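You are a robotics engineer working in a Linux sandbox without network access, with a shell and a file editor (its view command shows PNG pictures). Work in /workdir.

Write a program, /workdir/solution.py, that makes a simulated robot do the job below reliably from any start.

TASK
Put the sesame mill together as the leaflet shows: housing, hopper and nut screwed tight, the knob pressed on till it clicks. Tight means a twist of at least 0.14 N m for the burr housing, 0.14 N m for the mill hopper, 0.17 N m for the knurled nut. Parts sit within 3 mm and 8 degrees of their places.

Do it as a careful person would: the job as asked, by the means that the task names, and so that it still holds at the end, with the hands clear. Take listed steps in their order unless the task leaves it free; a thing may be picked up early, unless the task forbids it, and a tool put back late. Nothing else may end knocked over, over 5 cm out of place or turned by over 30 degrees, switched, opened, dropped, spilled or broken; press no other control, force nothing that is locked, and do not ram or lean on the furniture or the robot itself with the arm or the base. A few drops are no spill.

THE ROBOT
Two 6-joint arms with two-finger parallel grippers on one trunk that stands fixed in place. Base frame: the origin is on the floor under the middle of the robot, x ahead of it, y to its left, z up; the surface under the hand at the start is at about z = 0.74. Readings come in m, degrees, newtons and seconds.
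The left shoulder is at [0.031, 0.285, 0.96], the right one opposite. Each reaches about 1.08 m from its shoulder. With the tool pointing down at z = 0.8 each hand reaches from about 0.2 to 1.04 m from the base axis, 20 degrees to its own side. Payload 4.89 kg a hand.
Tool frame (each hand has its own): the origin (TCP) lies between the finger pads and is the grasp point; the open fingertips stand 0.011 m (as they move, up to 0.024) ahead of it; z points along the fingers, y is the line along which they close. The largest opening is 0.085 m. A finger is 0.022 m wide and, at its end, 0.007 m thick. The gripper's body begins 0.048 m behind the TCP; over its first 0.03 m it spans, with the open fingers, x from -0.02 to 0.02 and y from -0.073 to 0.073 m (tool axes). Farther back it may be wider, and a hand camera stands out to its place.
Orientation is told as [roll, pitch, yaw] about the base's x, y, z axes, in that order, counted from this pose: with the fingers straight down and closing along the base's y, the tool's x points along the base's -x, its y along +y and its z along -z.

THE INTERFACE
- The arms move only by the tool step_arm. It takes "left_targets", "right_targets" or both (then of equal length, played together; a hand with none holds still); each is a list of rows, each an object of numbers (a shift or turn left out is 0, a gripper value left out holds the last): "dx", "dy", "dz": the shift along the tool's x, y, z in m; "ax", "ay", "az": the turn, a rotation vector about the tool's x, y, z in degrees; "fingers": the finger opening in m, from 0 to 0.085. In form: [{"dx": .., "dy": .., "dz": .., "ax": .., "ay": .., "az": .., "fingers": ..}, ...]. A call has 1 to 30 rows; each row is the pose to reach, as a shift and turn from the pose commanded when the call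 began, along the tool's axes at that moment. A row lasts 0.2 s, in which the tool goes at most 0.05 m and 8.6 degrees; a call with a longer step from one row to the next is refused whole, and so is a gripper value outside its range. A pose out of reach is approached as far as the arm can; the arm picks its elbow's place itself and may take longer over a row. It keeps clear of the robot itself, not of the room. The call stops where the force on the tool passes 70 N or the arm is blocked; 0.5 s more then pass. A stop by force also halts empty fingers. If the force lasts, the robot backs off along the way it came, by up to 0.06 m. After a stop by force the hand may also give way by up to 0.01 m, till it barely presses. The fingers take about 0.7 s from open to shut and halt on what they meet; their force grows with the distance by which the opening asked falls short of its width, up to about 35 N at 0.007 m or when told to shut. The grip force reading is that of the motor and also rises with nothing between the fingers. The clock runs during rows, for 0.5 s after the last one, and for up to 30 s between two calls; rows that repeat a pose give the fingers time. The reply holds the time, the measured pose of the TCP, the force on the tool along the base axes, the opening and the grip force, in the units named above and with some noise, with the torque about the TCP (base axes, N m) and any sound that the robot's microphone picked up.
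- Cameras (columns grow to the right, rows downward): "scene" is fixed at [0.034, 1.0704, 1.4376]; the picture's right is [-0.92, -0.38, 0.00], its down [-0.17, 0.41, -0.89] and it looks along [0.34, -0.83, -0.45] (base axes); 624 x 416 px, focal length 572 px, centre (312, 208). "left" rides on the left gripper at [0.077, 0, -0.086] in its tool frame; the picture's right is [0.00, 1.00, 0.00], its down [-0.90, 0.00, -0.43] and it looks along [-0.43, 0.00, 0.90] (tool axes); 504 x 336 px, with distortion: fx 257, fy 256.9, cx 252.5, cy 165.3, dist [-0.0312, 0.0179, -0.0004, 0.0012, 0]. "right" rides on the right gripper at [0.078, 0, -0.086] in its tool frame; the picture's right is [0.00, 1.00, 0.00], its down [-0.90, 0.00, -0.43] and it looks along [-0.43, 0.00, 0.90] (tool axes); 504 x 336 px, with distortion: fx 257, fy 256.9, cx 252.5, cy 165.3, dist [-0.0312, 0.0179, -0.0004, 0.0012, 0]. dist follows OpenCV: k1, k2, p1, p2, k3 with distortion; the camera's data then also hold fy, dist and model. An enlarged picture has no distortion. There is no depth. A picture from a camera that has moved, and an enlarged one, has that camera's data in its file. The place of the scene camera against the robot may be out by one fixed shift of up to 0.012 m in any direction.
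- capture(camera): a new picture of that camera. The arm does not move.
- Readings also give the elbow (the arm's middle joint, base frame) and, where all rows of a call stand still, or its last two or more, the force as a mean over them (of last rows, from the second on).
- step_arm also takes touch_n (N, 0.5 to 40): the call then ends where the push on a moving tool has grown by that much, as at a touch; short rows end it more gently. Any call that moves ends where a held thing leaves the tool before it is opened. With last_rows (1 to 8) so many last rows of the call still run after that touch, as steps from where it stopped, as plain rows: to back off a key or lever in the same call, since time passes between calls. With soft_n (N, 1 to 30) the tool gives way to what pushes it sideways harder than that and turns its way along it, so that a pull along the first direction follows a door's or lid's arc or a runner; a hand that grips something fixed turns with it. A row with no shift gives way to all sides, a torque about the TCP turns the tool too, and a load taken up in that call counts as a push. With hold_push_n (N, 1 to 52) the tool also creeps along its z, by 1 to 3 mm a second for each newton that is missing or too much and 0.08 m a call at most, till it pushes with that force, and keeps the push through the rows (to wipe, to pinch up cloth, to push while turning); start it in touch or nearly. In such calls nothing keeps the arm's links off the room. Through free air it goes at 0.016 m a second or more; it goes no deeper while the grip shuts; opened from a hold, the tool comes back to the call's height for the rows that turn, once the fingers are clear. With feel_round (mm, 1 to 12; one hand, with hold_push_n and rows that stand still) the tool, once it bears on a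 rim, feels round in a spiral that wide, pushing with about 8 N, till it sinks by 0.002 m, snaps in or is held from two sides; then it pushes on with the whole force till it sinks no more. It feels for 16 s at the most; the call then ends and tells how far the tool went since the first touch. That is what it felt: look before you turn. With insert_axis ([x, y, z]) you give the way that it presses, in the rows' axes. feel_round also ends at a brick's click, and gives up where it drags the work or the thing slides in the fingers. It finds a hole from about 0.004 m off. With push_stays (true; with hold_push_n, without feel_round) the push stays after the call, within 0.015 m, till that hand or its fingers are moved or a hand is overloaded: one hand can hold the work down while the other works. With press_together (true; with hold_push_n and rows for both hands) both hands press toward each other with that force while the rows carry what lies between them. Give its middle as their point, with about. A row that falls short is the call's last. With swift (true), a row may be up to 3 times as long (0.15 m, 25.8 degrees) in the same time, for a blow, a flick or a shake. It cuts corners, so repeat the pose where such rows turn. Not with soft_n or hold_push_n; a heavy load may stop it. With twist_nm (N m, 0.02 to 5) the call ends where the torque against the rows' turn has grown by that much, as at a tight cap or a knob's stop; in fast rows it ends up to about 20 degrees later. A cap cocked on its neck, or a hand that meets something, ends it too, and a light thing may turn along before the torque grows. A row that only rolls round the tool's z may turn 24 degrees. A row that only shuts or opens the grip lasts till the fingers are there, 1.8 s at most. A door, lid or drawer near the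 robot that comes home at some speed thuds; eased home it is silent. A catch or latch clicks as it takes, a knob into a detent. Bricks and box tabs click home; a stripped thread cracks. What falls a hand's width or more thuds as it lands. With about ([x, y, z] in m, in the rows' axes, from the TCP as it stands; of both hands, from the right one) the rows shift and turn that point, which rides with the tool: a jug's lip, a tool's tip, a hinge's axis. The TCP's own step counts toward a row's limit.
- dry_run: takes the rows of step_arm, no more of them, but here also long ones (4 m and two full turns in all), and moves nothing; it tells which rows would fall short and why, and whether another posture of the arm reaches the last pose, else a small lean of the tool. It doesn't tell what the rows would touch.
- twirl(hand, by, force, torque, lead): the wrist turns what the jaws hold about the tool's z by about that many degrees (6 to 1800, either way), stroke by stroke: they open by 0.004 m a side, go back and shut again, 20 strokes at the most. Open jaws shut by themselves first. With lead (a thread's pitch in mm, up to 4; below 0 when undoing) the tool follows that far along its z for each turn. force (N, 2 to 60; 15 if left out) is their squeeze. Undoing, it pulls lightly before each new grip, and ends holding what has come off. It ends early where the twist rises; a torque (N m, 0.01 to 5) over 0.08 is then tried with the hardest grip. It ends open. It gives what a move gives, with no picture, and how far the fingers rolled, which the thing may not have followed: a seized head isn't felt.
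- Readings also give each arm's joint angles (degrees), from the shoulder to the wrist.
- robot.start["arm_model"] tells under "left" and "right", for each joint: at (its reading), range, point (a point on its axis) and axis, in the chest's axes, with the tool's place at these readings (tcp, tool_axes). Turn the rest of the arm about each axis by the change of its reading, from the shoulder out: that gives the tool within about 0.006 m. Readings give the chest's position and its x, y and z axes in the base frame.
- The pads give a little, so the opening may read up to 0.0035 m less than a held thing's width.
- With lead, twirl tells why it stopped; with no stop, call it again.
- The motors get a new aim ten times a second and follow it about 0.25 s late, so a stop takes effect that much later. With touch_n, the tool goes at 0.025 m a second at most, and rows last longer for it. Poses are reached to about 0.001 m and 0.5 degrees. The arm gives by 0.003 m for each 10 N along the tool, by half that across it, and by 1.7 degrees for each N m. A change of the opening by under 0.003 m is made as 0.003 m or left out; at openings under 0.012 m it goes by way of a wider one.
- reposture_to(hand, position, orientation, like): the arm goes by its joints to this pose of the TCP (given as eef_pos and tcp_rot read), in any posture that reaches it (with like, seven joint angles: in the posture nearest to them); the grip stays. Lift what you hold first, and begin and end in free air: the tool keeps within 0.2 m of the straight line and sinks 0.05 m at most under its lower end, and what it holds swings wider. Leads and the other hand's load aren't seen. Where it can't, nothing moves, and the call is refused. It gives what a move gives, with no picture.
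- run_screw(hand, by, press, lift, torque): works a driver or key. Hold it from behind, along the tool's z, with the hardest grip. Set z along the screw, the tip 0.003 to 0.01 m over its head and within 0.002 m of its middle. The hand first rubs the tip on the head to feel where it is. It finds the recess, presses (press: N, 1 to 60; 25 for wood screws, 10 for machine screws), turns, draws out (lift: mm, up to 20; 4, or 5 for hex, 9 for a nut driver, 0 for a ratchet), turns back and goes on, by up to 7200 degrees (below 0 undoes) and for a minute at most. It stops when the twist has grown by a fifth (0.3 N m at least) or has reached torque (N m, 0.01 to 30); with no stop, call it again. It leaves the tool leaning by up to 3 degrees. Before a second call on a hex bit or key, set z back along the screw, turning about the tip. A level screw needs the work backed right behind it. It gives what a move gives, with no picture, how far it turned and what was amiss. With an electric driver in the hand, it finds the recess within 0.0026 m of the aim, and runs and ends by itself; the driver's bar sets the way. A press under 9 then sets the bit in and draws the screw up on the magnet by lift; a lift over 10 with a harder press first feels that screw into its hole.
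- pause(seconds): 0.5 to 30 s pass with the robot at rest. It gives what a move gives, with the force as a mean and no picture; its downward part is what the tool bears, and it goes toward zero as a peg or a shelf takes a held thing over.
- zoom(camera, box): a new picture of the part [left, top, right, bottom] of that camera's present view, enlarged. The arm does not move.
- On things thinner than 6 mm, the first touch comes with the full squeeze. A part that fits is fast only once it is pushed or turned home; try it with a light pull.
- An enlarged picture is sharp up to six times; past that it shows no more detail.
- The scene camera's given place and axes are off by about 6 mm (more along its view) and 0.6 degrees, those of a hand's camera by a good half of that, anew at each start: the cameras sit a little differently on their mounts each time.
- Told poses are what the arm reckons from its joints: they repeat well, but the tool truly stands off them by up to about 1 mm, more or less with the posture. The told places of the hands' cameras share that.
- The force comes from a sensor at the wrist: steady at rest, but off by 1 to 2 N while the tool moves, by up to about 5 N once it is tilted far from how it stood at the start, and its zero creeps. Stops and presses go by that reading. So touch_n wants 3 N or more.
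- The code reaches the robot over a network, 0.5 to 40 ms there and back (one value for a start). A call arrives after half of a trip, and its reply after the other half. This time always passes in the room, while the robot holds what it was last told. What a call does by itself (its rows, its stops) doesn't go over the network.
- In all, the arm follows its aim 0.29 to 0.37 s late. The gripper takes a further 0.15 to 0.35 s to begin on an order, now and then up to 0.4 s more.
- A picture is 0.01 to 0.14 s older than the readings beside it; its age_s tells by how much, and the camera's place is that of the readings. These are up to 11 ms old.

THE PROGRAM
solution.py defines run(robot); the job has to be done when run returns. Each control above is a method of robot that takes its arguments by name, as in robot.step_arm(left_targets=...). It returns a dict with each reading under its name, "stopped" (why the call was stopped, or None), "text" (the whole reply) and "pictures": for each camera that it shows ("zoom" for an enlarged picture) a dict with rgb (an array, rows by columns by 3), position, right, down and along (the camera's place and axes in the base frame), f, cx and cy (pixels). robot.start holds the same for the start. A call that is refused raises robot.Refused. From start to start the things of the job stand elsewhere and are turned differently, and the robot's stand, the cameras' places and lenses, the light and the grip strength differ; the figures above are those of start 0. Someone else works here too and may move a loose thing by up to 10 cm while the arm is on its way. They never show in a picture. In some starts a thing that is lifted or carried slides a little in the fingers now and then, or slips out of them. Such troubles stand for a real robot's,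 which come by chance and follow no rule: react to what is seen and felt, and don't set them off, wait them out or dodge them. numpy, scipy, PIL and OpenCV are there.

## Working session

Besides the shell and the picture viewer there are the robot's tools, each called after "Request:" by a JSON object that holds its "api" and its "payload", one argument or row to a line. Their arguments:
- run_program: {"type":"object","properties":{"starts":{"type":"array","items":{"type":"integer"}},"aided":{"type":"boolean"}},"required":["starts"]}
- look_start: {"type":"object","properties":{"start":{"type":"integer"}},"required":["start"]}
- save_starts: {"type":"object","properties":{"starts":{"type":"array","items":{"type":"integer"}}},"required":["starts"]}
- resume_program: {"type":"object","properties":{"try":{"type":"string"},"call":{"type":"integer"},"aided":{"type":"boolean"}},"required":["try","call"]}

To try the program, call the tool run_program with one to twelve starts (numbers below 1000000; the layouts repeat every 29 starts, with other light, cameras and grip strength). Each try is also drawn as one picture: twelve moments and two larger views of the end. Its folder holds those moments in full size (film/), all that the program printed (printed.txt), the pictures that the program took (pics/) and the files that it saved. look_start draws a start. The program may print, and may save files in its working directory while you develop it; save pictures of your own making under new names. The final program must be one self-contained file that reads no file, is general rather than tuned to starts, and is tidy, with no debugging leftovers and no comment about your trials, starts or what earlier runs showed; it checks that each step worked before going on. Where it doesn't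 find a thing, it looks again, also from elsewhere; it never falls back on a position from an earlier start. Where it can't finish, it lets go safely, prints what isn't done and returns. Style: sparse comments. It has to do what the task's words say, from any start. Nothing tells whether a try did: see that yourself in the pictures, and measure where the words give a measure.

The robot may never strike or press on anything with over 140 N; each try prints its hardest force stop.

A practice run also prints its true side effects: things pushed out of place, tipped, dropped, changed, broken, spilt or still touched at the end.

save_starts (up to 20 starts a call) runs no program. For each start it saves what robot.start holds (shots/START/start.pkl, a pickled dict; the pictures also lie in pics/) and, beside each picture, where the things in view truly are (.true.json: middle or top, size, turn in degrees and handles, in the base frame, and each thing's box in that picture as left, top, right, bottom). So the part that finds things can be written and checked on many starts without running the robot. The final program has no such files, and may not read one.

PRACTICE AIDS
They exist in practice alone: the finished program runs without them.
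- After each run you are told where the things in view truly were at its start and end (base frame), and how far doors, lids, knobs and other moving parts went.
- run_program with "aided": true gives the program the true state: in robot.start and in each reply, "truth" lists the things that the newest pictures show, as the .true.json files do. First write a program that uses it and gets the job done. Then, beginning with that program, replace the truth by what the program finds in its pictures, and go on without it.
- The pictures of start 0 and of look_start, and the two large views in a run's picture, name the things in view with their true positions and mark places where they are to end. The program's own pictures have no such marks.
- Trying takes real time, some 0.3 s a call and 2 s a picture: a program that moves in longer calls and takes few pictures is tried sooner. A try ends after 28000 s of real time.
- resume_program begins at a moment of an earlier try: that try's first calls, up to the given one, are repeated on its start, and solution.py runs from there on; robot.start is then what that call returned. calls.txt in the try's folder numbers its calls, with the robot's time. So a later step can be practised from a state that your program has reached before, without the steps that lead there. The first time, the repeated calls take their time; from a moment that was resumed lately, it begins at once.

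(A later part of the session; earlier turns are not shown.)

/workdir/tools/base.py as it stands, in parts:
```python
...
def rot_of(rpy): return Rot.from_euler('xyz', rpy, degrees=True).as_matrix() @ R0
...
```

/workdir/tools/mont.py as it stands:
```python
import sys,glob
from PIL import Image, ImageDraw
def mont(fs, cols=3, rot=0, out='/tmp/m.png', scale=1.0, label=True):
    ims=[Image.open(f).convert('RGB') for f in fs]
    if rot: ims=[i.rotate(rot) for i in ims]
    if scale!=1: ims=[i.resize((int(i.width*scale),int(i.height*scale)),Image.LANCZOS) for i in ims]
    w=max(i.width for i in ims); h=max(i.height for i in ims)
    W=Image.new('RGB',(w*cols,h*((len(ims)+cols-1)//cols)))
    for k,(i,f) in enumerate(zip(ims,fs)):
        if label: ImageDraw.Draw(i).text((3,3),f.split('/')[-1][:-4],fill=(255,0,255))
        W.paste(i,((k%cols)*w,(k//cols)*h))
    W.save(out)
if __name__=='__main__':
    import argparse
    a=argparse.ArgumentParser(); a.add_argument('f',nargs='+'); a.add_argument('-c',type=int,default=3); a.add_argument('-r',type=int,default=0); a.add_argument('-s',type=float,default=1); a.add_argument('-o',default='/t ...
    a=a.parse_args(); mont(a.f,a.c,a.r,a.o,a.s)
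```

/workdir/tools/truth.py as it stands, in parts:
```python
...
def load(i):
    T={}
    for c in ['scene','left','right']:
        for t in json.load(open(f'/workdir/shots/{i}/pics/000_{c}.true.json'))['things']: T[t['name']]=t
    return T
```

View /tmp/m.png

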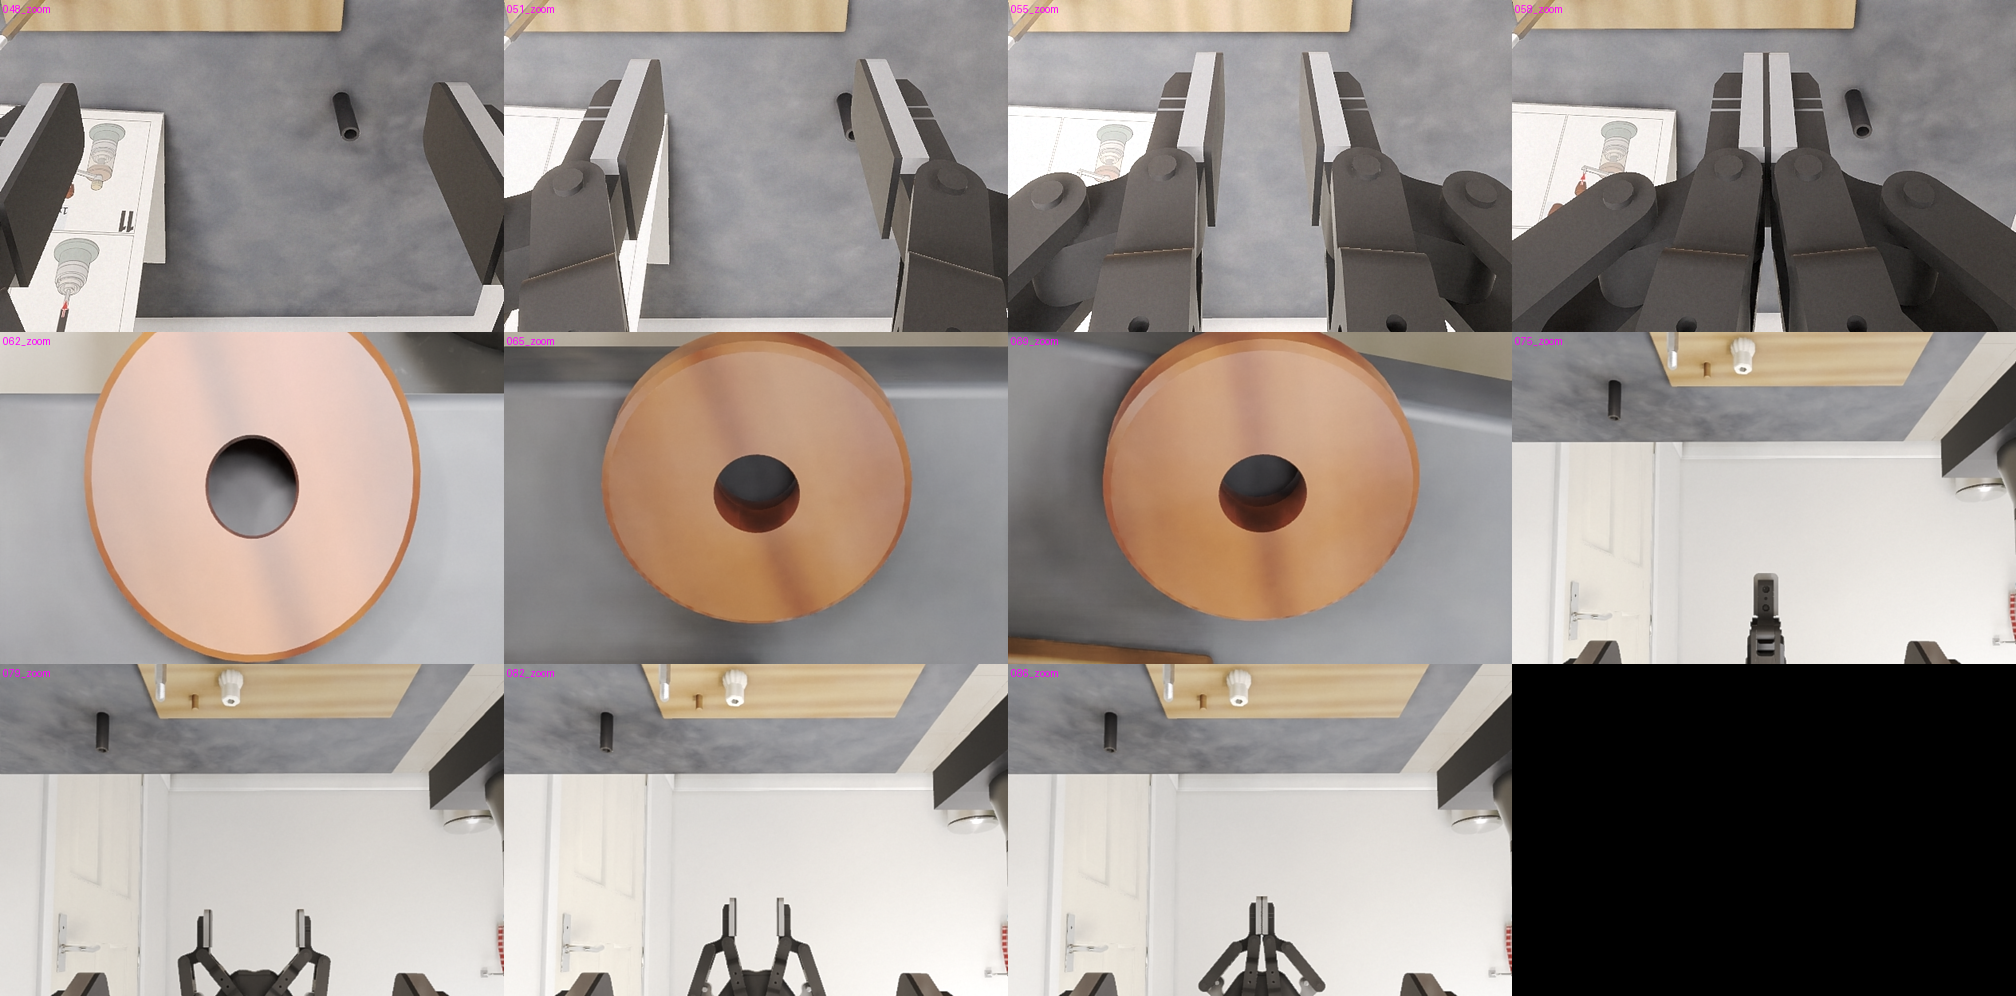

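View /workdir/runs/006_start0/film.png

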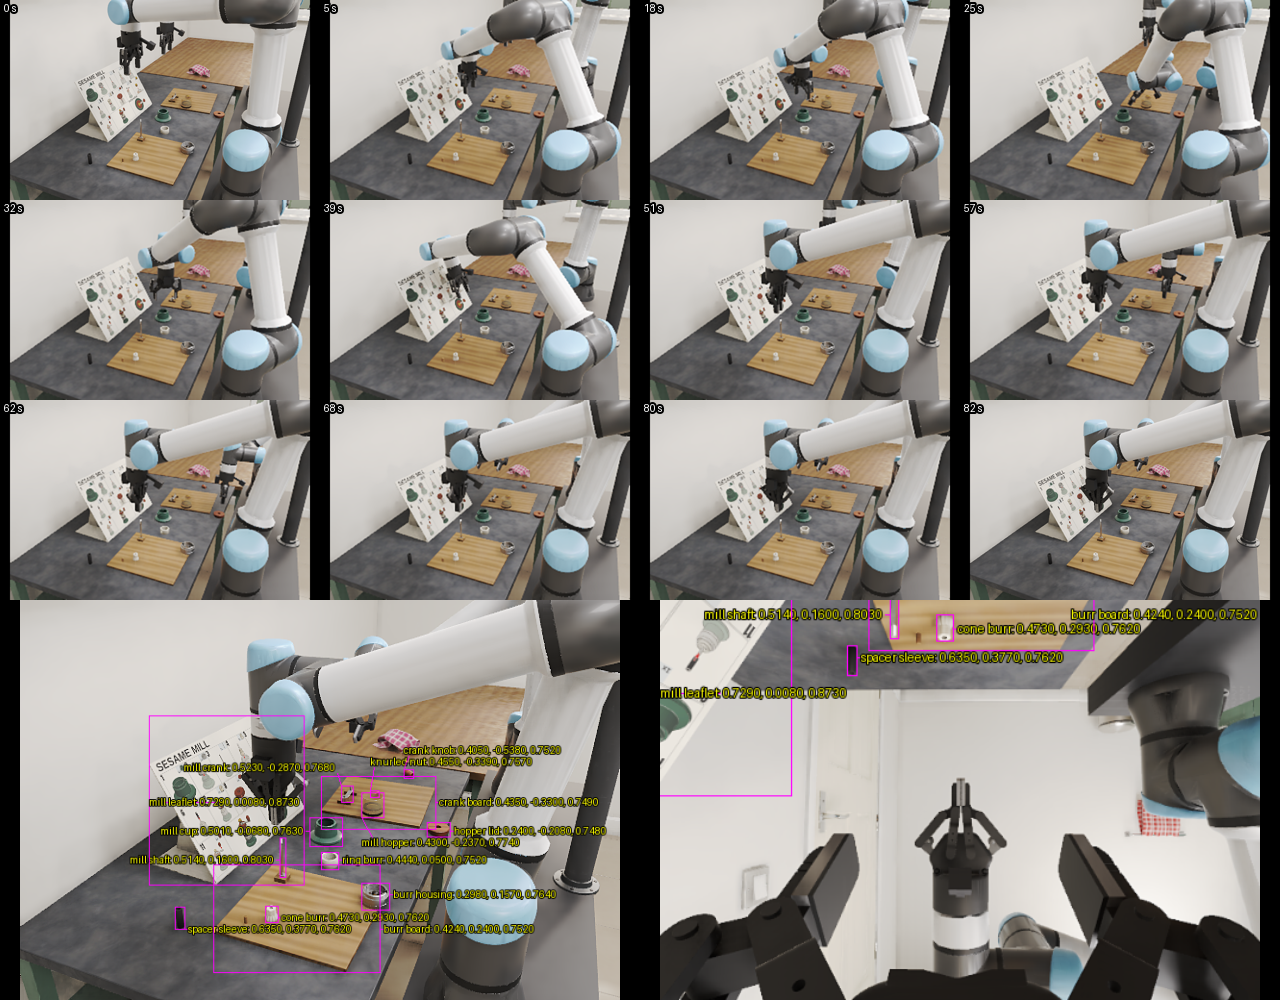

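```bash
cd /workdir; python3 tools/mont.py -c 4 -s 0.8 $(ls runs/006_start0/pics/*zoom.png | head -12); python3 -c "
import pickle,numpy as np,sys
sys.path.insert(0,'tools')
from base import *
L=pickle.load(open('runs/006_start0/log.pkl','rb'))
for tag,h,r,c in L:
    if tag not in('cup','fing'): continue
    R=rot_of(r['left_tcp_rot']); p=np.array(r['left_eef_pos'])
    C=np.stack([c['right'],c['down'],c['along']],1)
    print(tag,h,p,r['left_tcp_rot'],(R.T@(c['position']-p)*1000).round(1),Rot.from_matrix(R.T@C).as_euler('xyz',degrees=True).round(2),c['f'],c['cx'],c['cy'],r['left_gripper_width'])
"
```

```text
cup left [ 0.5763 -0.0677  0.8999] [0.0, -0.1, 0.0] [ 76.6   0.9 -85.3] [-2.548e+01  5.000e-02  9.003e+01] 1162.0 254.9 713.9 0.0851
cup left [ 0.4917 -0.0676  0.8804] [0.0, -0.1, 0.0] [ 76.3   0.9 -85.4] [-2.546e+01  5.000e-02  9.002e+01] 1181.0 259.0 167.0 0.0851
cup left [ 0.576  -0.0683  1.0001] [0.0, -0.1, 0.0] [ 76.7   0.8 -84.8] [-2.546e+01  2.000e-02  9.004e+01] 1162.0 254.9 718.4 0.0851
cup left [ 0.5385 -0.1326  0.9001] [-0.1, 0.2, -59.7] [ 77.5   0.6 -85.2] [-2.544e+01 -4.000e-02  9.007e+01] 1163.3 250.4 705.2 0.0851
cup left [ 0.4632 -0.1338  0.9   ] [-0.1, -0.1, -120.4] [ 77.9  -0.3 -84.8] [-2.551e+01 -1.000e-02  9.000e+01] 1162.0 259.5 718.4 0.0851
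cup left [ 0.5053 -0.0598  0.8809] [-0.1, -0.1, -119.9] [ 77.6   0.  -84.9] [-2.546e+01 -3.000e-02  9.000e+01] 1181.0 249.7 167.0 0.0851
cup left [ 0.4731 -0.0205  0.8636] [0.2, -29.9, -60.1] [ 78.1   0.5 -85.4] [-2.551e+01 -2.000e-02  8.999e+01] 1181.0 254.4 167.0 0.0851
cup left [ 0.4464 -0.0676  0.8631] [-0.2, -30.4, -0.1] [ 77.1   0.9 -85.1] [-25.41  -0.    90.05] 1181.0 254.4 171.6 0.0851
cup left [ 0.5386 -0.0028  0.8994] [0.4, 0.4, 60.1] [ 76.2   0.  -85. ] [-2.552e+01  3.000e-02  9.007e+01] 1162.0 259.5 709.3 0.0851
cup left [ 0.4636 -0.0031  0.8997] [-0.1, -0.1, 120.2] [ 76.2  -0.6 -84.9] [-2.553e+01 -3.000e-02  9.006e+01] 1162.0 250.4 713.9 0.0851
cup left [ 0.5007 -0.0768  0.8804] [0.0, -0.2, 90.0] [ 75.9  -0.1 -85.5] [-2.545e+01 -3.000e-02  9.004e+01] 1181.0 254.4 171.6 0.0851
cup left [ 0.6107 -0.0685  0.8677] [0.0, 19.8, -0.1] [ 76.6   1.1 -85.4] [-2.549e+01 -1.000e-02  9.005e+01] 1162.0 254.9 713.9 0.0851
fing 0.085 [0.4502 0.3003 1.0008] [0.0, 0.1, 0.0] [ 76.7   1.  -85.3] [-2.546e+01  2.000e-02  9.002e+01] 499.5 253.6 -5.3 0.0851
fing 0.05 [0.45   0.3002 0.9998] [0.0, 0.1, 0.0] [ 76.4   1.1 -85.5] [-2.547e+01  2.000e-02  9.003e+01] 499.5 253.6 -5.3 0.0504
fing 0.02 [0.45   0.3002 0.9998] [0.0, 0.1, 0.0] [ 76.4   1.1 -85.5] [-2.547e+01  2.000e-02  9.002e+01] 499.5 253.6 -5.3 0.0203
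fing 0.0 [0.4502 0.2993 0.9999] [0.2, -0.4, 0.0] [ 76.4   0.6 -85.1] [-2.543e+01 -1.000e-02  9.004e+01] 499.5 253.6 -5.3 0.0
```

View /tmp/m.png

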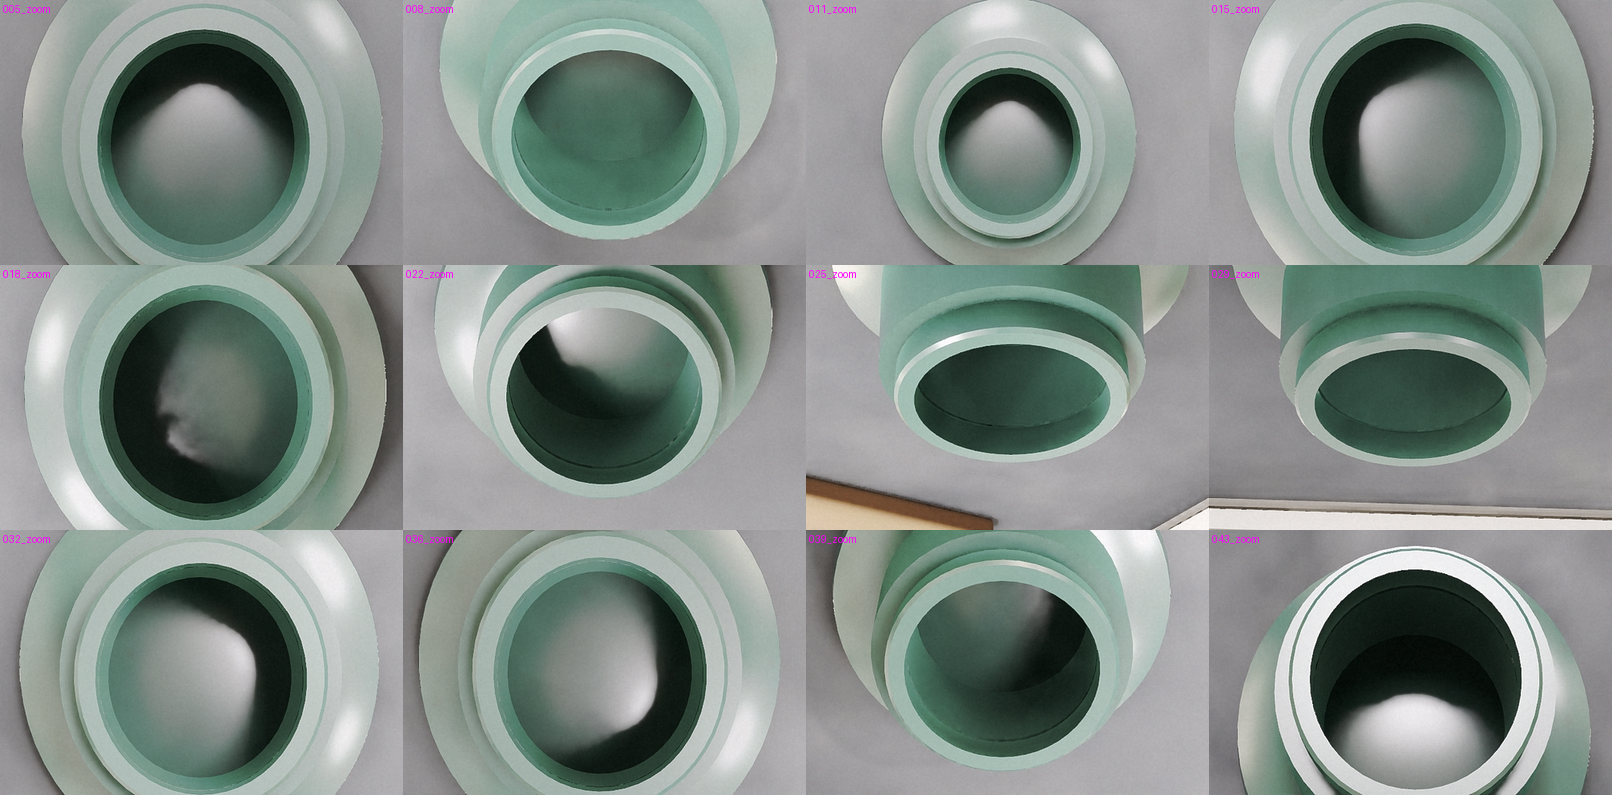

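```bash
cd /workdir; cat > /tmp/cal.py <<'E'
import pickle,numpy as np,sys,cv2
sys.path.insert(0,'tools')
from base import *
from scipy.optimize import least_squares
from scipy.ndimage import map_coordinates
L=[l for l in pickle.load(open('runs/006_start0/log.pkl','rb')) if l[0]=='cup']
a=np.linspace(0,2*np.pi,90,endpoint=False)
def pr(pos,C,c,P):
    q=(P-pos)@C
    return np.stack([c['cx']+c['f']*q[:,0]/q[:,2],c['cy']+c['f']*q[:,1]/q[:,2]],1)
def circ(x,r): return x+r*np.stack([np.cos(a),np.sin(a),0*a],1)
obs=[]
for tag,h,r,c in L:
    C=np.stack([c['right'],c['down'],c['along']],1)
    g=cv2.GaussianBlur(c['rgb'].astype(np.float32).mean(2),(0,0),1)
    uv=pr(c['position'],C,c,circ(np.array([0.501,-0.068,0.786]),0.0193))
    ctr=uv.mean(0); t=np.roll(uv,-1,0)-np.roll(uv,1,0); n=np.stack([t[:,1],-t[:,0]],1); n/=np.linalg.norm(n,axis=1)[:,None]
    n*=np.sign(((uv-ctr)*n).sum(1))[:,None]
    best=None
    G=lambda p: map_coordinates(g,[p[...,1],p[...,0]],order=1,mode='nearest')
    for s in np.arange(0.94,1.07,0.01):
        d=np.stack(np.meshgrid(np.arange(-25,26,1.5),np.arange(-25,26,1.5)),-1).reshape(-1,1,2)
        p=ctr+(uv-ctr)*s+d
        sc=np.clip(G(p+n*1.5)-G(p-n*1.5),-20,20).mean(1); k=sc.argmax()
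        if best is None or sc[k]>best[0]: best=(sc[k],p[k])
    p=best[1]; o=np.arange(-4,4.1,0.25)
    q=p[:,None]+o[None,:,None]*n[:,None]
    gr=G(q+n[:,None]*.7)-G(q-n[:,None]*.7); k=gr.argmax(1)
    obs.append((c,C,np.array(r['left_eef_pos']),rot_of(r['left_tcp_rot']),q[np.arange(len(a)),k]))
    print(round(best[0],1),end=' ')
print()
C0=Rot.from_euler('xyz',[-25.47,0.0,90.03],degrees=True).as_matrix()
def res(x,mode,per=False):
    out=[]
    for c,C,p,R,uv in obs:
        Ct=C@Rot.from_rotvec(x[3:6]*1e-3).as_matrix()
        Rt=C@C0.T
        pos=(c['position'] if mode==0 else p+Rt@np.array([0.0769,0,-0.0859]))+Rt@x[:3]*1e-3
        f=c['f']*(1+(x[10]*1e-3 if len(x)>10 else 0))
        d=np.c_[(uv[:,0]-c['cx'])/f,(uv[:,1]-c['cy'])/f,np.ones(len(uv))]@Ct.T
        P=pos+d*((x[8]*1e-3-pos[2])/d[:,2])[:,None]
        v=P[:,:2]*1e3-x[6:8]; rr=np.linalg.norm(v,axis=1)
        if per:
            s=np.linalg.lstsq(np.c_[v/rr[:,None],np.ones(len(v))],rr-x[9],rcond=None); print('   ',s[0].round(2),np.sqrt(s[1]/90).round(3))
        out.append(rr-x[9])
    return np.concatenate(out)
for mode in (0,1):
  for n in (10,11):
    s=least_squares(res,np.r_[np.zeros(6),501,-68,786,19.3,0][:n],args=(mode,),loss='soft_l1',f_scale=0.2)
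    print(mode,s.x.round(2),np.sqrt(np.mean(s.fun**2))); res(s.x,mode,n==10)
E
python3 /tmp/cal.py
```

```text
20.0 20.0 20.0 20.0 20.0 17.4 20.0 20.0 19.6 20.0 20.0 20.0 
0 [ 1.7400e+00 -6.4000e-01 -1.4400e+00  1.4800e+00  6.0700e+00 -1.8300e+00
  5.0197e+02 -6.6450e+01  7.8533e+02  2.0890e+01] 0.6049011439331649
    [0.15 0.02 0.06] [0.021]
    [0.18 0.18 0.03] [0.027]
    [-0.55 -0.51 -1.97] [0.03]
    [-0.14  0.04  0.06] [0.024]
    [-0.01 -0.11  0.03] [0.024]
    [ 0.16 -0.17 -0.06] [0.176]
    [-0.35  0.16 -0.06] [0.047]
    [ 0.12 -0.17  0.02] [0.042]
    [-0.   -0.09  0.02] [0.029]
    [-0.07  0.13  0.05] [0.026]
    [ 0.04 -0.04  0.03] [0.036]
    [-0.17  0.09  0.02] [0.029]
0 [ -0.83  -1.32   2.91   3.9    9.61  -1.04 501.96 -66.45 785.35  20.88
 -26.88] 0.6619534767951056
1 [  1.81  -0.93  -2.54   1.36   7.76  -2.56 501.72 -67.37 786.74  20.94] 0.5951294321220424
    [-0.01 -0.08  0.04] [0.021]
    [-0.18  0.17  0.  ] [0.027]
    [-0.57 -0.31 -1.97] [0.03]
    [-0.03  0.21  0.05] [0.024]
    [-0.04 -0.09  0.05] [0.024]
    [-0.04 -0.12 -0.03] [0.175]
    [-0.07  0.1  -0.02] [0.046]
    [ 0.22 -0.06  0.05] [0.04]
    [-0.09  0.08  0.03] [0.03]
    [ 0.02 -0.05  0.06] [0.026]
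    [ 0.08 -0.06 -0.  ] [0.034]
    [ 0.14 -0.12 -0.01] [0.029]
1 [-7.5000e-01 -1.2000e+00  1.7600e+00  3.8500e+00  9.2900e+00 -2.2000e+00
  5.0172e+02 -6.7370e+01  7.8676e+02  2.0930e+01 -2.6500e+01] 0.6583520864145685
```

```bash
cd /workdir; sed -i 's/0.0193/0.021/; s/np.arange(0.94,1.07,0.01)/np.arange(0.96,1.04,0.01)/' /tmp/cal.py; python3 /tmp/cal.py
```

```text
20.0 20.0 20.0 20.0 20.0 17.3 20.0 20.0 17.8 20.0 20.0 20.0 
0 [ 2.0000e+00 -1.2400e+00 -1.4800e+00  2.8000e-01  9.0300e+00 -1.1800e+00
  5.0196e+02 -6.6450e+01  7.8537e+02  2.0920e+01] 0.15464059514957398
    [0.14 0.03 0.03] [0.027]
    [0.2  0.18 0.02] [0.027]
    [ 0.   -0.   -0.02] [0.034]
    [-0.14  0.05  0.03] [0.025]
    [-0.01 -0.11  0.  ] [0.022]
    [ 0.15 -0.19 -0.08] [0.17]
    [-0.35  0.16 -0.06] [0.039]
    [ 0.12 -0.16  0.02] [0.038]
    [-0.02 -0.12 -0.03] [0.1]
    [-0.06  0.12  0.02] [0.025]
    [ 0.04 -0.03  0.01] [0.031]
    [-0.17  0.09 -0.02] [0.029]
0 [ 1.9800e+00 -1.2400e+00 -1.3400e+00  7.0000e-02  9.0300e+00 -1.1800e+00
  5.0196e+02 -6.6450e+01  7.8537e+02  2.0920e+01 -7.5000e-01] 0.15438175853137892
1 [ 2.0900e+00 -1.1400e+00 -2.5400e+00  3.0000e-02  8.7900e+00 -2.3500e+00
  5.0172e+02 -6.7370e+01  7.8677e+02  2.0970e+01] 0.12684941808719752
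    [-0.02 -0.07  0.  ] [0.027]
    [-0.17  0.18 -0.  ] [0.026]
    [ 0.    0.   -0.02] [0.034]
    [-0.03  0.21  0.02] [0.025]
    [-0.04 -0.09  0.02] [0.022]
    [-0.05 -0.13 -0.05] [0.171]
    [-0.07  0.1  -0.02] [0.038]
    [ 0.23 -0.06  0.05] [0.04]
    [-0.1   0.05 -0.02] [0.1]
    [ 0.03 -0.05  0.03] [0.025]
    [ 0.08 -0.05 -0.01] [0.031]
    [ 0.14 -0.12 -0.04] [0.028]
1 [ 2.0700e+00 -1.1400e+00 -2.3700e+00 -2.3000e-01  8.7900e+00 -2.3400e+00
  5.0172e+02 -6.7370e+01  7.8677e+02  2.0970e+01 -9.3000e-01] 0.12680619844996716
```

```bash
cd /workdir; python3 -c "
import pickle,numpy as np
for i in (0,1,5,8,13,29,30):
    d=pickle.load(open(f'shots/{i}/start.pkl','rb'))
    for h in ('left','right'):
        m=d['arm_model'][h]; P=np.array(m['point']); c=d['pictures'][h]
        print(i,h,d['chest position'],P[0],np.linalg.norm(np.diff(P,axis=0),axis=1).round(4),np.linalg.norm(P[6]-m['tcp']).round(4),c['f'],c['cx'],c['cy'],c['dist'],(c['position']-d[h+'_eef_pos']).round(4),(np.array(m['tcp'])+d['chest position']-d[h+'_eef_pos']).round(4))
"
mkdir -p src; cat > src/kin.py <<'E'
import numpy as np
import cv2
from scipy.spatial.transform import Rotation

UP = np.array([0.0, 0.0, 1.0])
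DOWN = np.diag([-1.0, 1.0, -1.0])


def unit(v):
    return v / np.maximum(np.linalg.norm(v, axis=-1, keepdims=True), 1e-12)


def spin(axis, degrees):
    return Rotation.from_rotvec(np.asarray(axis, float) * degrees, degrees=True).as_matrix()


def pose(position=(0, 0, 0), axes=np.eye(3)):
    T = np.eye(4)
    T[:3, :3], T[:3, 3] = axes, position
    return T


def inv(T):
    return pose(-T[:3, :3].T @ T[:3, 3], T[:3, :3].T)


def apply(T, points):
    return points @ T[:3, :3].T + T[:3, 3]


def shifted(T, by):
    return pose(T[:3, 3] + by, T[:3, :3])


def wrap(degrees, period=360.0):
    return (degrees + period / 2) % period - period / 2


def angle(a, b):
    return np.degrees(np.arccos(np.clip(unit(a) @ unit(b), -1, 1)))


def turn_of(R):
    return Rotation.from_matrix(R).as_rotvec(degrees=True)


def between(A, B, share):
    return pose(A[:3, 3] + share * (B[:3, 3] - A[:3, 3]), A[:3, :3] @ spin(turn_of(A[:3, :3].T @ B[:3, :3]), share))


class Linkage:
    """Closed-form kinematics of one arm, elbow up, worked out for the left and mirrored for the right."""

    def __init__(self, model, chest):
        p = np.array(model['point']) + chest
        self.mirror = np.diag([1.0, np.sign(p[0, 1] - chest[1]), 1.0, 1.0])
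        self.base = self.mirror[:3, :3] @ p[0]
        self.limits = np.array(model['range'])[[0, 1, 3, 4, 5, 6]]
        self.upper, self.fore, self.side, self.neck, self.tool = 0.425, 0.392, 0.134, 0.1, 0.242

    def solve(self, T):
        """Joint angles and the places of elbow and wrist joints; None if out of reach."""
        T = self.mirror @ T @ self.mirror
        d = T[:3, 2]
        third = T[:3, 3] - self.tool * d
        v = third - self.base
        span = np.hypot(v[0], v[1])
        if span < self.side + 0.02:
            return None
        q1 = -np.arctan2(v[1], v[0]) - np.arcsin(self.side / span)
        ahead, across = np.array([np.cos(q1), -np.sin(q1), 0]), np.array([np.sin(q1), np.cos(q1), 0])
        w = unit(np.cross(d, across))
        second = third - self.neck * w
        first = second + self.side * across
        r, z = (first - self.base) @ ahead, first[2] - self.base[2]
        bend = (r * r + z * z - self.upper ** 2 - self.fore ** 2) / (2 * self.upper * self.fore)
        if abs(bend) > 1:
            return None
        q3 = np.arccos(bend)
        q2 = np.arctan2(r, z) - np.arctan2(self.fore * np.sin(q3), self.upper + self.fore * bend)
        q4 = q2 + q3 + np.arctan2(w[2], w @ ahead)
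        q5 = np.arccos(-d @ across)
        q6 = np.arctan2(np.cross(w, T[:3, 0]) @ d, -w @ T[:3, 0])
        elbow = self.base + self.upper * (np.sin(q2) * ahead + np.cos(q2) * UP)
        return np.degrees([q1, q2, q3, q4, q5, q6]), np.array([elbow, first, second, third]) @ self.mirror[:3, :3]

    def slack(self, T):
        """Degrees to the nearest joint limit or singular posture."""
        found = self.solve(T)
        if found is None:
            return -90.0
        q = found[0]
        return min((q - self.limits[:, 0]).min(), (self.limits[:, 1] - q).min(), q[2] - 12, q[4] - 14, 166 - q[4])

    def polar(self, T):
        q = self.solve(T)[0]
        p = (self.mirror @ T)[:3, 3] - self.base
        return np.array([q[0], (spin(UP, q[0]) @ p)[0], p[2], q[3] - q[1] - q[2], q[4], q[5]])

    def from_polar(self, u):
        R = spin([0, 1, 0], -u[3]) @ spin([1, 0, 0], u[4] - 90) @ spin(UP, u[5]) @ DOWN
        swing = spin(UP, -u[0])
        p = self.base + swing @ [u[1], self.tool * R[1, 2] - self.side, u[2]]
        return self.mirror @ pose(p, swing @ R) @ self.mirror

    def arc(self, A, B):
        """A way from A to B that swings round the shoulder and unwinds the wrist."""
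        a, b = self.polar(A), self.polar(B)
        size = abs(b - a)
        n = int(max(np.linalg.norm(B[:3, 3] - A[:3, 3]) / 0.03, (size[0] + size[3:].sum()) / 10, 0)) + 1
        return [self.from_polar(a + (b - a) * k / n) for k in range(1, n)] + [B]
E
cat > /tmp/t.py <<'E'
exec(open('src/kin.py').read())
import pickle
L=pickle.load(open('runs/006_start0/log.pkl','rb'))
d=pickle.load(open('shots/0/start.pkl','rb'))
for tag,h,r,c in L[:12]+L[16:20]:
  for h in ('left','right'):
    K=Linkage(d['arm_model'][h],np.array(d['chest position']))
    T=pose(r[h+'_eef_pos'],Rotation.from_euler('xyz',r[h+'_tcp_rot'],degrees=True).as_matrix()@DOWN)
    q,P=K.solve(T); print(h,(q-np.array(r[h+'_joint angles'])[[0,1,3,4,5,6]]).round(1),(P[0]-r[h+'_elbow']).round(4), abs(K.from_polar(K.polar(T))-T).max().round(6))
E
python3 /tmp/t.py | awk 'NR%3==0'
```

```text
0 left [-0.0, 0.0, 0.96] [0.06 0.42 0.  ] [0.138  0.     0.4447 0.392  0.127  0.1414] 0.142 257.0 252.5 165.3 [-0.0312  0.0179 -0.0004  0.0012  0.    ] [-0.0765  0.0008  0.0851] [ 0.      0.0001 -0.0001]
0 right [-0.0, 0.0, 0.96] [ 0.06 -0.42  0.  ] [0.138  0.     0.4448 0.392  0.127  0.1414] 0.142 257.0 252.5 165.3 [-0.0312  0.0179 -0.0004  0.0012  0.    ] [-0.0782  0.0004  0.0857] [0.0002 0.0001 0.0001]
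1 left [-0.0003, 0.0001, 0.96] [0.06 0.42 0.  ] [0.138  0.     0.4448 0.392  0.1269 0.1414] 0.1421 257.0 252.5 165.3 [-0.0312  0.0179 -0.0004  0.0012  0.    ] [-0.0775  0.0006  0.0852] [-0.0003  0.0002  0.    ]
1 right [-0.0003, 0.0001, 0.96] [ 0.06 -0.42  0.  ] [0.138  0.     0.4448 0.3919 0.127  0.1414] 0.142 257.0 252.5 165.3 [-0.0312  0.0179 -0.0004  0.0012  0.    ] [-0.0776 -0.0006  0.0866] [-0.0004 -0.0001  0.0003]
5 left [0.0001, 0.0002, 0.9602] [0.06 0.42 0.  ] [0.138  0.     0.4447 0.392  0.127  0.1414] 0.1421 257.0 252.5 165.3 [-0.0312  0.0179 -0.0004  0.0012  0.    ] [-0.0763 -0.0009  0.0849] [0.     0.0002 0.0001]
5 right [0.0001, 0.0002, 0.9602] [ 0.06 -0.42  0.  ] [0.138  0.     0.4447 0.3919 0.1269 0.1414] 0.142 257.0 252.5 165.3 [-0.0312  0.0179 -0.0004  0.0012  0.    ] [-0.0759  0.0003  0.086 ] [0.0003 0.0003 0.0003]
8 left [-0.0001, -0.0001, 0.9599] [0.06 0.42 0.  ] [0.138  0.     0.4447 0.392  0.127  0.1415] 0.142 257.0 252.5 165.3 [-0.0312  0.0179 -0.0004  0.0012  0.    ] [-0.0771 -0.001   0.085 ] [ 0.0001 -0.0001 -0.0001]
8 right [-0.0001, -0.0001, 0.9599] [ 0.06 -0.42  0.  ] [0.138  0.     0.4448 0.392  0.127  0.1414] 0.142 257.0 252.5 165.3 [-0.0312  0.0179 -0.0004  0.0012  0.    ] [-0.0764 -0.0008  0.0859] [-0.0001 -0.0002 -0.0002]
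13 left [-0.0001, -0.0001, 0.9598] [0.06 0.42 0.  ] [0.138  0.     0.4448 0.392  0.127  0.1414] 0.142 257.0 252.5 165.3 [-0.0312  0.0179 -0.0004  0.0012  0.    ] [-0.0774  0.001   0.0848] [ 0.     -0.0002 -0.0003]
13 right [-0.0001, -0.0001, 0.9598] [ 0.06 -0.42  0.  ] [0.138  0.     0.4447 0.392  0.127  0.1415] 0.142 257.0 252.5 165.3 [-0.0312  0.0179 -0.0004  0.0012  0.    ] [-0.0776 -0.0002  0.0864] [-0.0001  0.     -0.0001]
29 left [0.0, -0.0, 0.96] [0.06 0.42 0.  ] [0.138  0.     0.4447 0.392  0.127  0.1414] 0.142 257.0 252.5 165.3 [-0.0312  0.0179 -0.0004  0.0012  0.    ] [-0.0774 -0.0009  0.0853] [ 0.0002 -0.0003  0.    ]
29 right [0.0, -0.0, 0.96] [ 0.06 -0.42  0.  ] [0.1381 0.     0.4447 0.392  0.1269 0.1414] 0.1421 257.0 252.5 165.3 [-0.0312  0.0179 -0.0004  0.0012  0.    ] [-0.0764 -0.0009  0.086 ] [-0.0002 -0.0005 -0.0001]
30 left [-0.0001, -0.0, 0.96] [0.06 0.42 0.  ] [0.138  0.     0.4447 0.392  0.1269 0.1415] 0.142 257.0 252.5 165.3 [-0.0312  0.0179 -0.0004  0.0012  0.    ] [-0.0766  0.0011  0.0851] [-0.0003  0.     -0.0001]
30 right [-0.0001, -0.0, 0.96] [ 0.06 -0.42  0.  ] [0.138  0.     0.4448 0.392  0.127  0.1413] 0.1421 257.0 252.5 165.3 [-0.0312  0.0179 -0.0004  0.0012  0.    ] [-0.0777  0.0004  0.086 ] [-0.0003  0.     -0.0001]
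left [ 0.  -0.   0.1  0.1 -0.   0. ] [ 0.0043  0.005  -0.0002] 0.0
right [-0.1  0.  -0.   0.  -0.  -0.1] [-0.0026 -0.0064  0.0003] 0.0
left [ 0.  0.  0. -0. -0.  0.] [ 0.0044  0.0047 -0.0005] 0.0
right [-0.1  0.  -0.   0.  -0.   0. ] [-0.0026 -0.0064  0.0003] 0.0
left [0.  0.1 0.  0.1 0.  0. ] [ 0.0048  0.005  -0.0005] 0.0
right [ 0.  0.  0.  0. -0.  0.] [-0.0027 -0.0063  0.0003] 0.0
left [ 0.   0.  -0.1 -0.1  0.1  0. ] [ 0.005   0.0056 -0.0001] 0.0
right [ 0.  0. -0.  0. -0.  0.] [-0.0026 -0.0063  0.0003] 0.0
left [-0.  -0.1  0.1  0.1 -0.  -0. ] [-0.0009  0.0073 -0.0005] 0.0
right [ 0.   0.1  0.1  0.1 -0.  -0. ] [ 0.0023 -0.007   0.0003] 0.0
```

```bash
cd /workdir; cat src/kin.py > solution.py; cat >> solution.py <<'E'
import pickle
CAM=np.array([0.077,0,-0.086])
def run(robot):
    K={h:Linkage(robot.start['arm_model'][h],np.array(robot.start['chest position'])) for h in('left','right')}
    S={'last':robot.start}; log=[]
    def meas(h): r=S['last']; return pose(r[h+'_eef_pos'],Rotation.from_euler('xyz',r[h+'_tcp_rot'],degrees=True).as_matrix()@DOWN)
    aim={h:meas(h) for h in K}
    def call(n,**k):
        o=getattr(robot,n)(**k)
        if 'left_eef_pos' in o: S['last']=o
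        if o['stopped']: print('STOP',n,o['stopped'])
        return o
    def err(h):
        E=inv(aim[h])@meas(h); return ((meas(h)[:3,3]-aim[h][:3,3])*1000).round(1),turn_of(E[:3,:3]).round(2)
    def follow(h,path,fingers=None,**k):
        pts=[];A=aim[h]
        for B in path:
            n=int(max(np.linalg.norm(B[:3,3]-A[:3,3])/0.045,np.linalg.norm(turn_of(A[:3,:3].T@B[:3,:3]))/8.4))+1
            pts+=[between(A,B,(i+1)/n) for i in range(n)]; A=B
        for i in range(0,len(pts),30):
            rows=[]
            for B in pts[i:i+30]:
                E=inv(aim[h])@B
                r=dict(zip(['dx','dy','dz','ax','ay','az'],map(float,np.r_[E[:3,3],turn_of(E[:3,:3])])))
                if fingers is not None: r['fingers']=fingers
                rows.append(r)
            o=call('step_arm',**{h+'_targets':rows},**k); aim[h]=B
        return o
    def go(h,B,**k): return follow(h,K[h].arc(aim[h],B),**k)
    def view(h,P,dist,yaw,elev,up,w,tag):
        R=spin(UP,yaw)@spin([0,1,0],-(elev+up-25.47))@DOWN
        a=spin(UP,yaw)@np.array([np.sin(np.radians(elev)),0,-np.cos(np.radians(elev))])
        T=pose(P-a*dist-R@CAM,R)
        if K[h].slack(T)<2: print('skip',tag); return
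        go(h,T); e0=err(h); call('pause',seconds=0.5); e1=err(h)
        v=165.3-257*np.tan(np.radians(up)); hh=w*2//3; v=np.clip(v,hh/2,336)
        o=call('zoom',camera=h,box=[252-w//2,int(v-hh/2),252+w//2,int(v-hh/2)+hh])
        print(tag,*e0,*e1)
        log.append((tag,h,meas(h),o['pictures']['zoom']))
    T={t['name']:np.array(t['centre']) for t in robot.start['truth']}
    for h,other in (('left',[0.45,-0.5,1.05]),('right',[0.45,0.5,1.05])):
        go('right' if h=='left' else 'left',pose(other,DOWN))
        P=T['mill cup']+[0,0,0.023]
        for yaw,elev,d,up in [(0,0,0.2,25),(0,55,0.2,0),(-90,25,0.2,0),(0,0,0.3,25),(90,25,0.2,0),(90,0,0.2,25)]:
            view(h,P,d,yaw,elev,up,108,'cal')
        view(h,T['mill cup'],0.26,0,65,0,150,'cup')
        parts=[('burr housing',108),('cone burr',84),('ring burr',96),('spacer sleeve',96),('mill shaft',150)] if h=='left' else [('mill crank',132),('knurled nut',84),('crank knob',84),('hopper lid',108),('mill hopper',132)]
        for n,w in parts:
            if n not in T: print('no',n); continue
            up=lambda: follow(h,[shifted(aim[h],UP*max(0.96-aim[h][2,3],0))])
            up()
            for elev,u in ((0,25),(35,0),(70,-8)):
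                yaw={'burr housing':-50,'cone burr':-40,'spacer sleeve':-60,'hopper lid':50}.get(n,0)
                view(h,T[n],0.22 if elev<60 and n!='mill shaft' else 0.3,yaw,elev,u,w,n)
        up()
    h='right'
    spot=np.array([0.45,-0.1,0.8])
    for f in (0.085,0.07,0.058,0.04,0.024,0.012,0.0):
        go(h,pose(spot,DOWN),fingers=f); call('pause',seconds=1)
        follow(h,[pose(spot*[1,1,0]+[0,0,0.77],DOWN)])
        o=follow(h,[shifted(aim[h],-UP*0.001*k) for k in range(1,26)],touch_n=4)
        print(f,o['right_gripper_width'],meas(h)[:3,3],o['right_wrist_force'])
        o=call('pause',seconds=0.5); print('   ',meas(h)[:3,3],o['right_wrist_force'])
        aim[h]=meas(h)
        o=follow(h,[aim[h]]*3); print('   ',meas(h)[:3,3],o['right_wrist_force'])
        follow(h,[shifted(aim[h],UP*0.02)]); call('pause',seconds=0.5); print('   up',*err(h))
        aim[h]=meas(h)
    print(o['text'])
    pickle.dump(log,open('log.pkl','wb'))
E
```

```text
(no output)
```

Request:
{"api": "run_program", "payload": {
  "starts": [18],
  "aided": true
}}

```text
start 18: the program ran to its end; ended at 263 s after 196 calls; force stops 0; side effects: none; picture: runs/007_start18/film.png
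truly, at the start (base frame, m): mill cup middle [0.623, -0.077, 0.763], turned 54.0 degrees; mill shaft middle [0.64, 0.159, 0.803], turned -94.0 degrees; cone burr middle [0.607, 0.293, 0.762], turned -23.0 degrees; ring burr middle [0.748, 0.255, 0.752], turned 77.0 degrees; spacer sleeve middle [0.501, 0.447, 0.762], turned -14.0 degrees; hopper lid middle [0.498, -0.432, 0.757], turned 4.0 degrees; mill crank middle [0.664, -0.311, 0.768], turned -94.0 degrees; burr housing middle [0.462, 0.237, 0.764], turned 163.0 degrees; mill hopper middle [0.68, -0.442, 0.774], turned 82.0 degrees; knurled nut middle [0.571, -0.325, 0.757], turned -170.0 degrees; crank knob middle [0.676, -0.206, 0.752], turned -54.0 degrees; crank board middle [0.571, -0.343, 0.749], turned -94.0 degrees; burr board middle [0.556, 0.246, 0.752], turned -94.0 degrees; mill leaflet middle [0.855, -0.01, 0.873], turned -91.0 degrees
truly, at the end (base frame, m): mill cup middle [0.623, -0.077, 0.763], turned 54.0 degrees; mill shaft middle [0.64, 0.159, 0.803], turned -94.0 degrees; cone burr middle [0.607, 0.293, 0.762], turned -23.0 degrees; ring burr middle [0.748, 0.255, 0.752], turned 77.0 degrees; spacer sleeve middle [0.501, 0.447, 0.762], turned -14.0 degrees; hopper lid middle [0.498, -0.432, 0.757], turned 4.0 degrees; mill crank middle [0.664, -0.311, 0.768], turned -94.0 degrees; burr housing middle [0.462, 0.237, 0.764], turned 163.0 degrees; mill hopper middle [0.68, -0.442, 0.774], turned 82.0 degrees; knurled nut middle [0.571, -0.325, 0.757], turned -170.0 degrees; crank knob middle [0.676, -0.206, 0.752], turned -54.0 degrees; crank board middle [0.571, -0.343, 0.749], turned -94.0 degrees; burr board middle [0.556, 0.246, 0.752], turned -94.0 degrees; mill leaflet middle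 [0.855, -0.01, 0.873], turned -91.0 degrees
the row's line, as far along as the tool got
0.058 0.0585 [ 0.4499 -0.1005  0.7593] [-0.1, -0.2, 1.6]
    [ 0.4499 -0.1005  0.7593] [0.0, 0.0, 1.0]
    [ 0.4499 -0.1005  0.7593] [0.2, 0.0, 0.8]
   up [ 0.  -0.1 -0.2] [0. 0. 0.]
STOP step_arm stopped in row 11 (right hand): the force on the tool changed by as much as was asked; the commanded pose now lies on the row's line, as far along as the tool got
0.04 0.0403 [ 0.4499 -0.0999  0.7623] [0.5, 0.3, 0.7]
    [ 0.4498 -0.0999  0.7623] [0.4, 0.0, 0.6]
    [ 0.4498 -0.0999  0.7623] [0.6, 0.2, 0.2]
   up [-0.1 -0.1 -0.4] [-0.1  0.  -0. ]
STOP step_arm stopped in row 9 (right hand): the force on the tool changed by as much as was asked; the commanded pose now lies on the row's line, as far along as the tool got
0.024 0.0244 [ 0.4505 -0.1003  0.7637] [0.4, 0.3, 0.8]
    [ 0.4505 -0.1003  0.7637] [0.1, 0.3, 0.9]
    [ 0.4505 -0.1003  0.7637] [0.0, 0.5, 0.7]
   up [ 0.1 -0.1  0.3] [0. 0. 0.]
STOP step_arm stopped in row 8 (right hand): the force on the tool changed by as much as was asked; the commanded pose now lies on the row's line, as far along as the tool got
0.012 0.0126 [ 0.4502 -0.0996  0.7644] [0.1, -0.2, 1.1]
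    [ 0.4502 -0.0996  0.7644] [0.4, 0.1, 0.9]
    [ 0.4502 -0.0996  0.7644] [0.1, 0.1, 0.8]
   up [-0.3 -0.1 -0.2] [0. 0. 0.]
STOP step_arm stopped in row 9 (right hand): the force on the tool changed by as much as was asked; the commanded pose now lies on the row's line, as far along as the tool got
0.0 0.0 [ 0.4499 -0.0996  0.7639] [0.1, 0.5, 1.4]
    [ 0.4499 -0.0996  0.7639] [-0.3, 0.5, 1.0]
    [ 0.4499 -0.0996  0.7639] [-0.2, 0.6, 1.1]
   up [-0.2  0.1 -0.1] [0. 0. 0.]
t: 261.1
left_eef_pos: [0.4501, 0.5002, 1.0502]
left_tcp_rot: [-0.2, 0.2, -0.1]
left_wrist_force: [-0.5, 0.6, 0.5]
left_mean force: [-0.41, 0.29, 0.48]
left_torque: [-0.09, -0.07, -0.01]
left_gripper_width: 0.0851
left_finger_force: 0.0
left_joint angles: [-31.3, -14.8, 0.0, 116.3, 101.3, 89.9, -31.5]
left_elbow: [-0.029, 0.3581, 1.371]
right_eef_pos: [0.4499, -0.0996, 0.7639]
right_tcp_rot: [0.1, -0.2, 0.2]
right_wrist_force: [-0.2, 0.6, 1.1]
right_mean force: [-0.21, 0.42, 0.88]
right_torque: [-0.07, -0.04, 0.02]
right_gripper_width: 0.0
right_finger_force: 26.8
right_joint angles: [24.0, 25.9, 0.0, 123.4, 149.5, 90.0, 23.8]
right_elbow: [0.2259, -0.3379, 1.342]
right joints allow a turn about the tool's z of: [150.0, -200.0]
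chest position: [0.0, 0.0001, 0.9599]
chest axes: [[1.0, 0.0, 0.0], [0.0, 1.0, 0.0], [0.0, 0.0, 1.0]]
```

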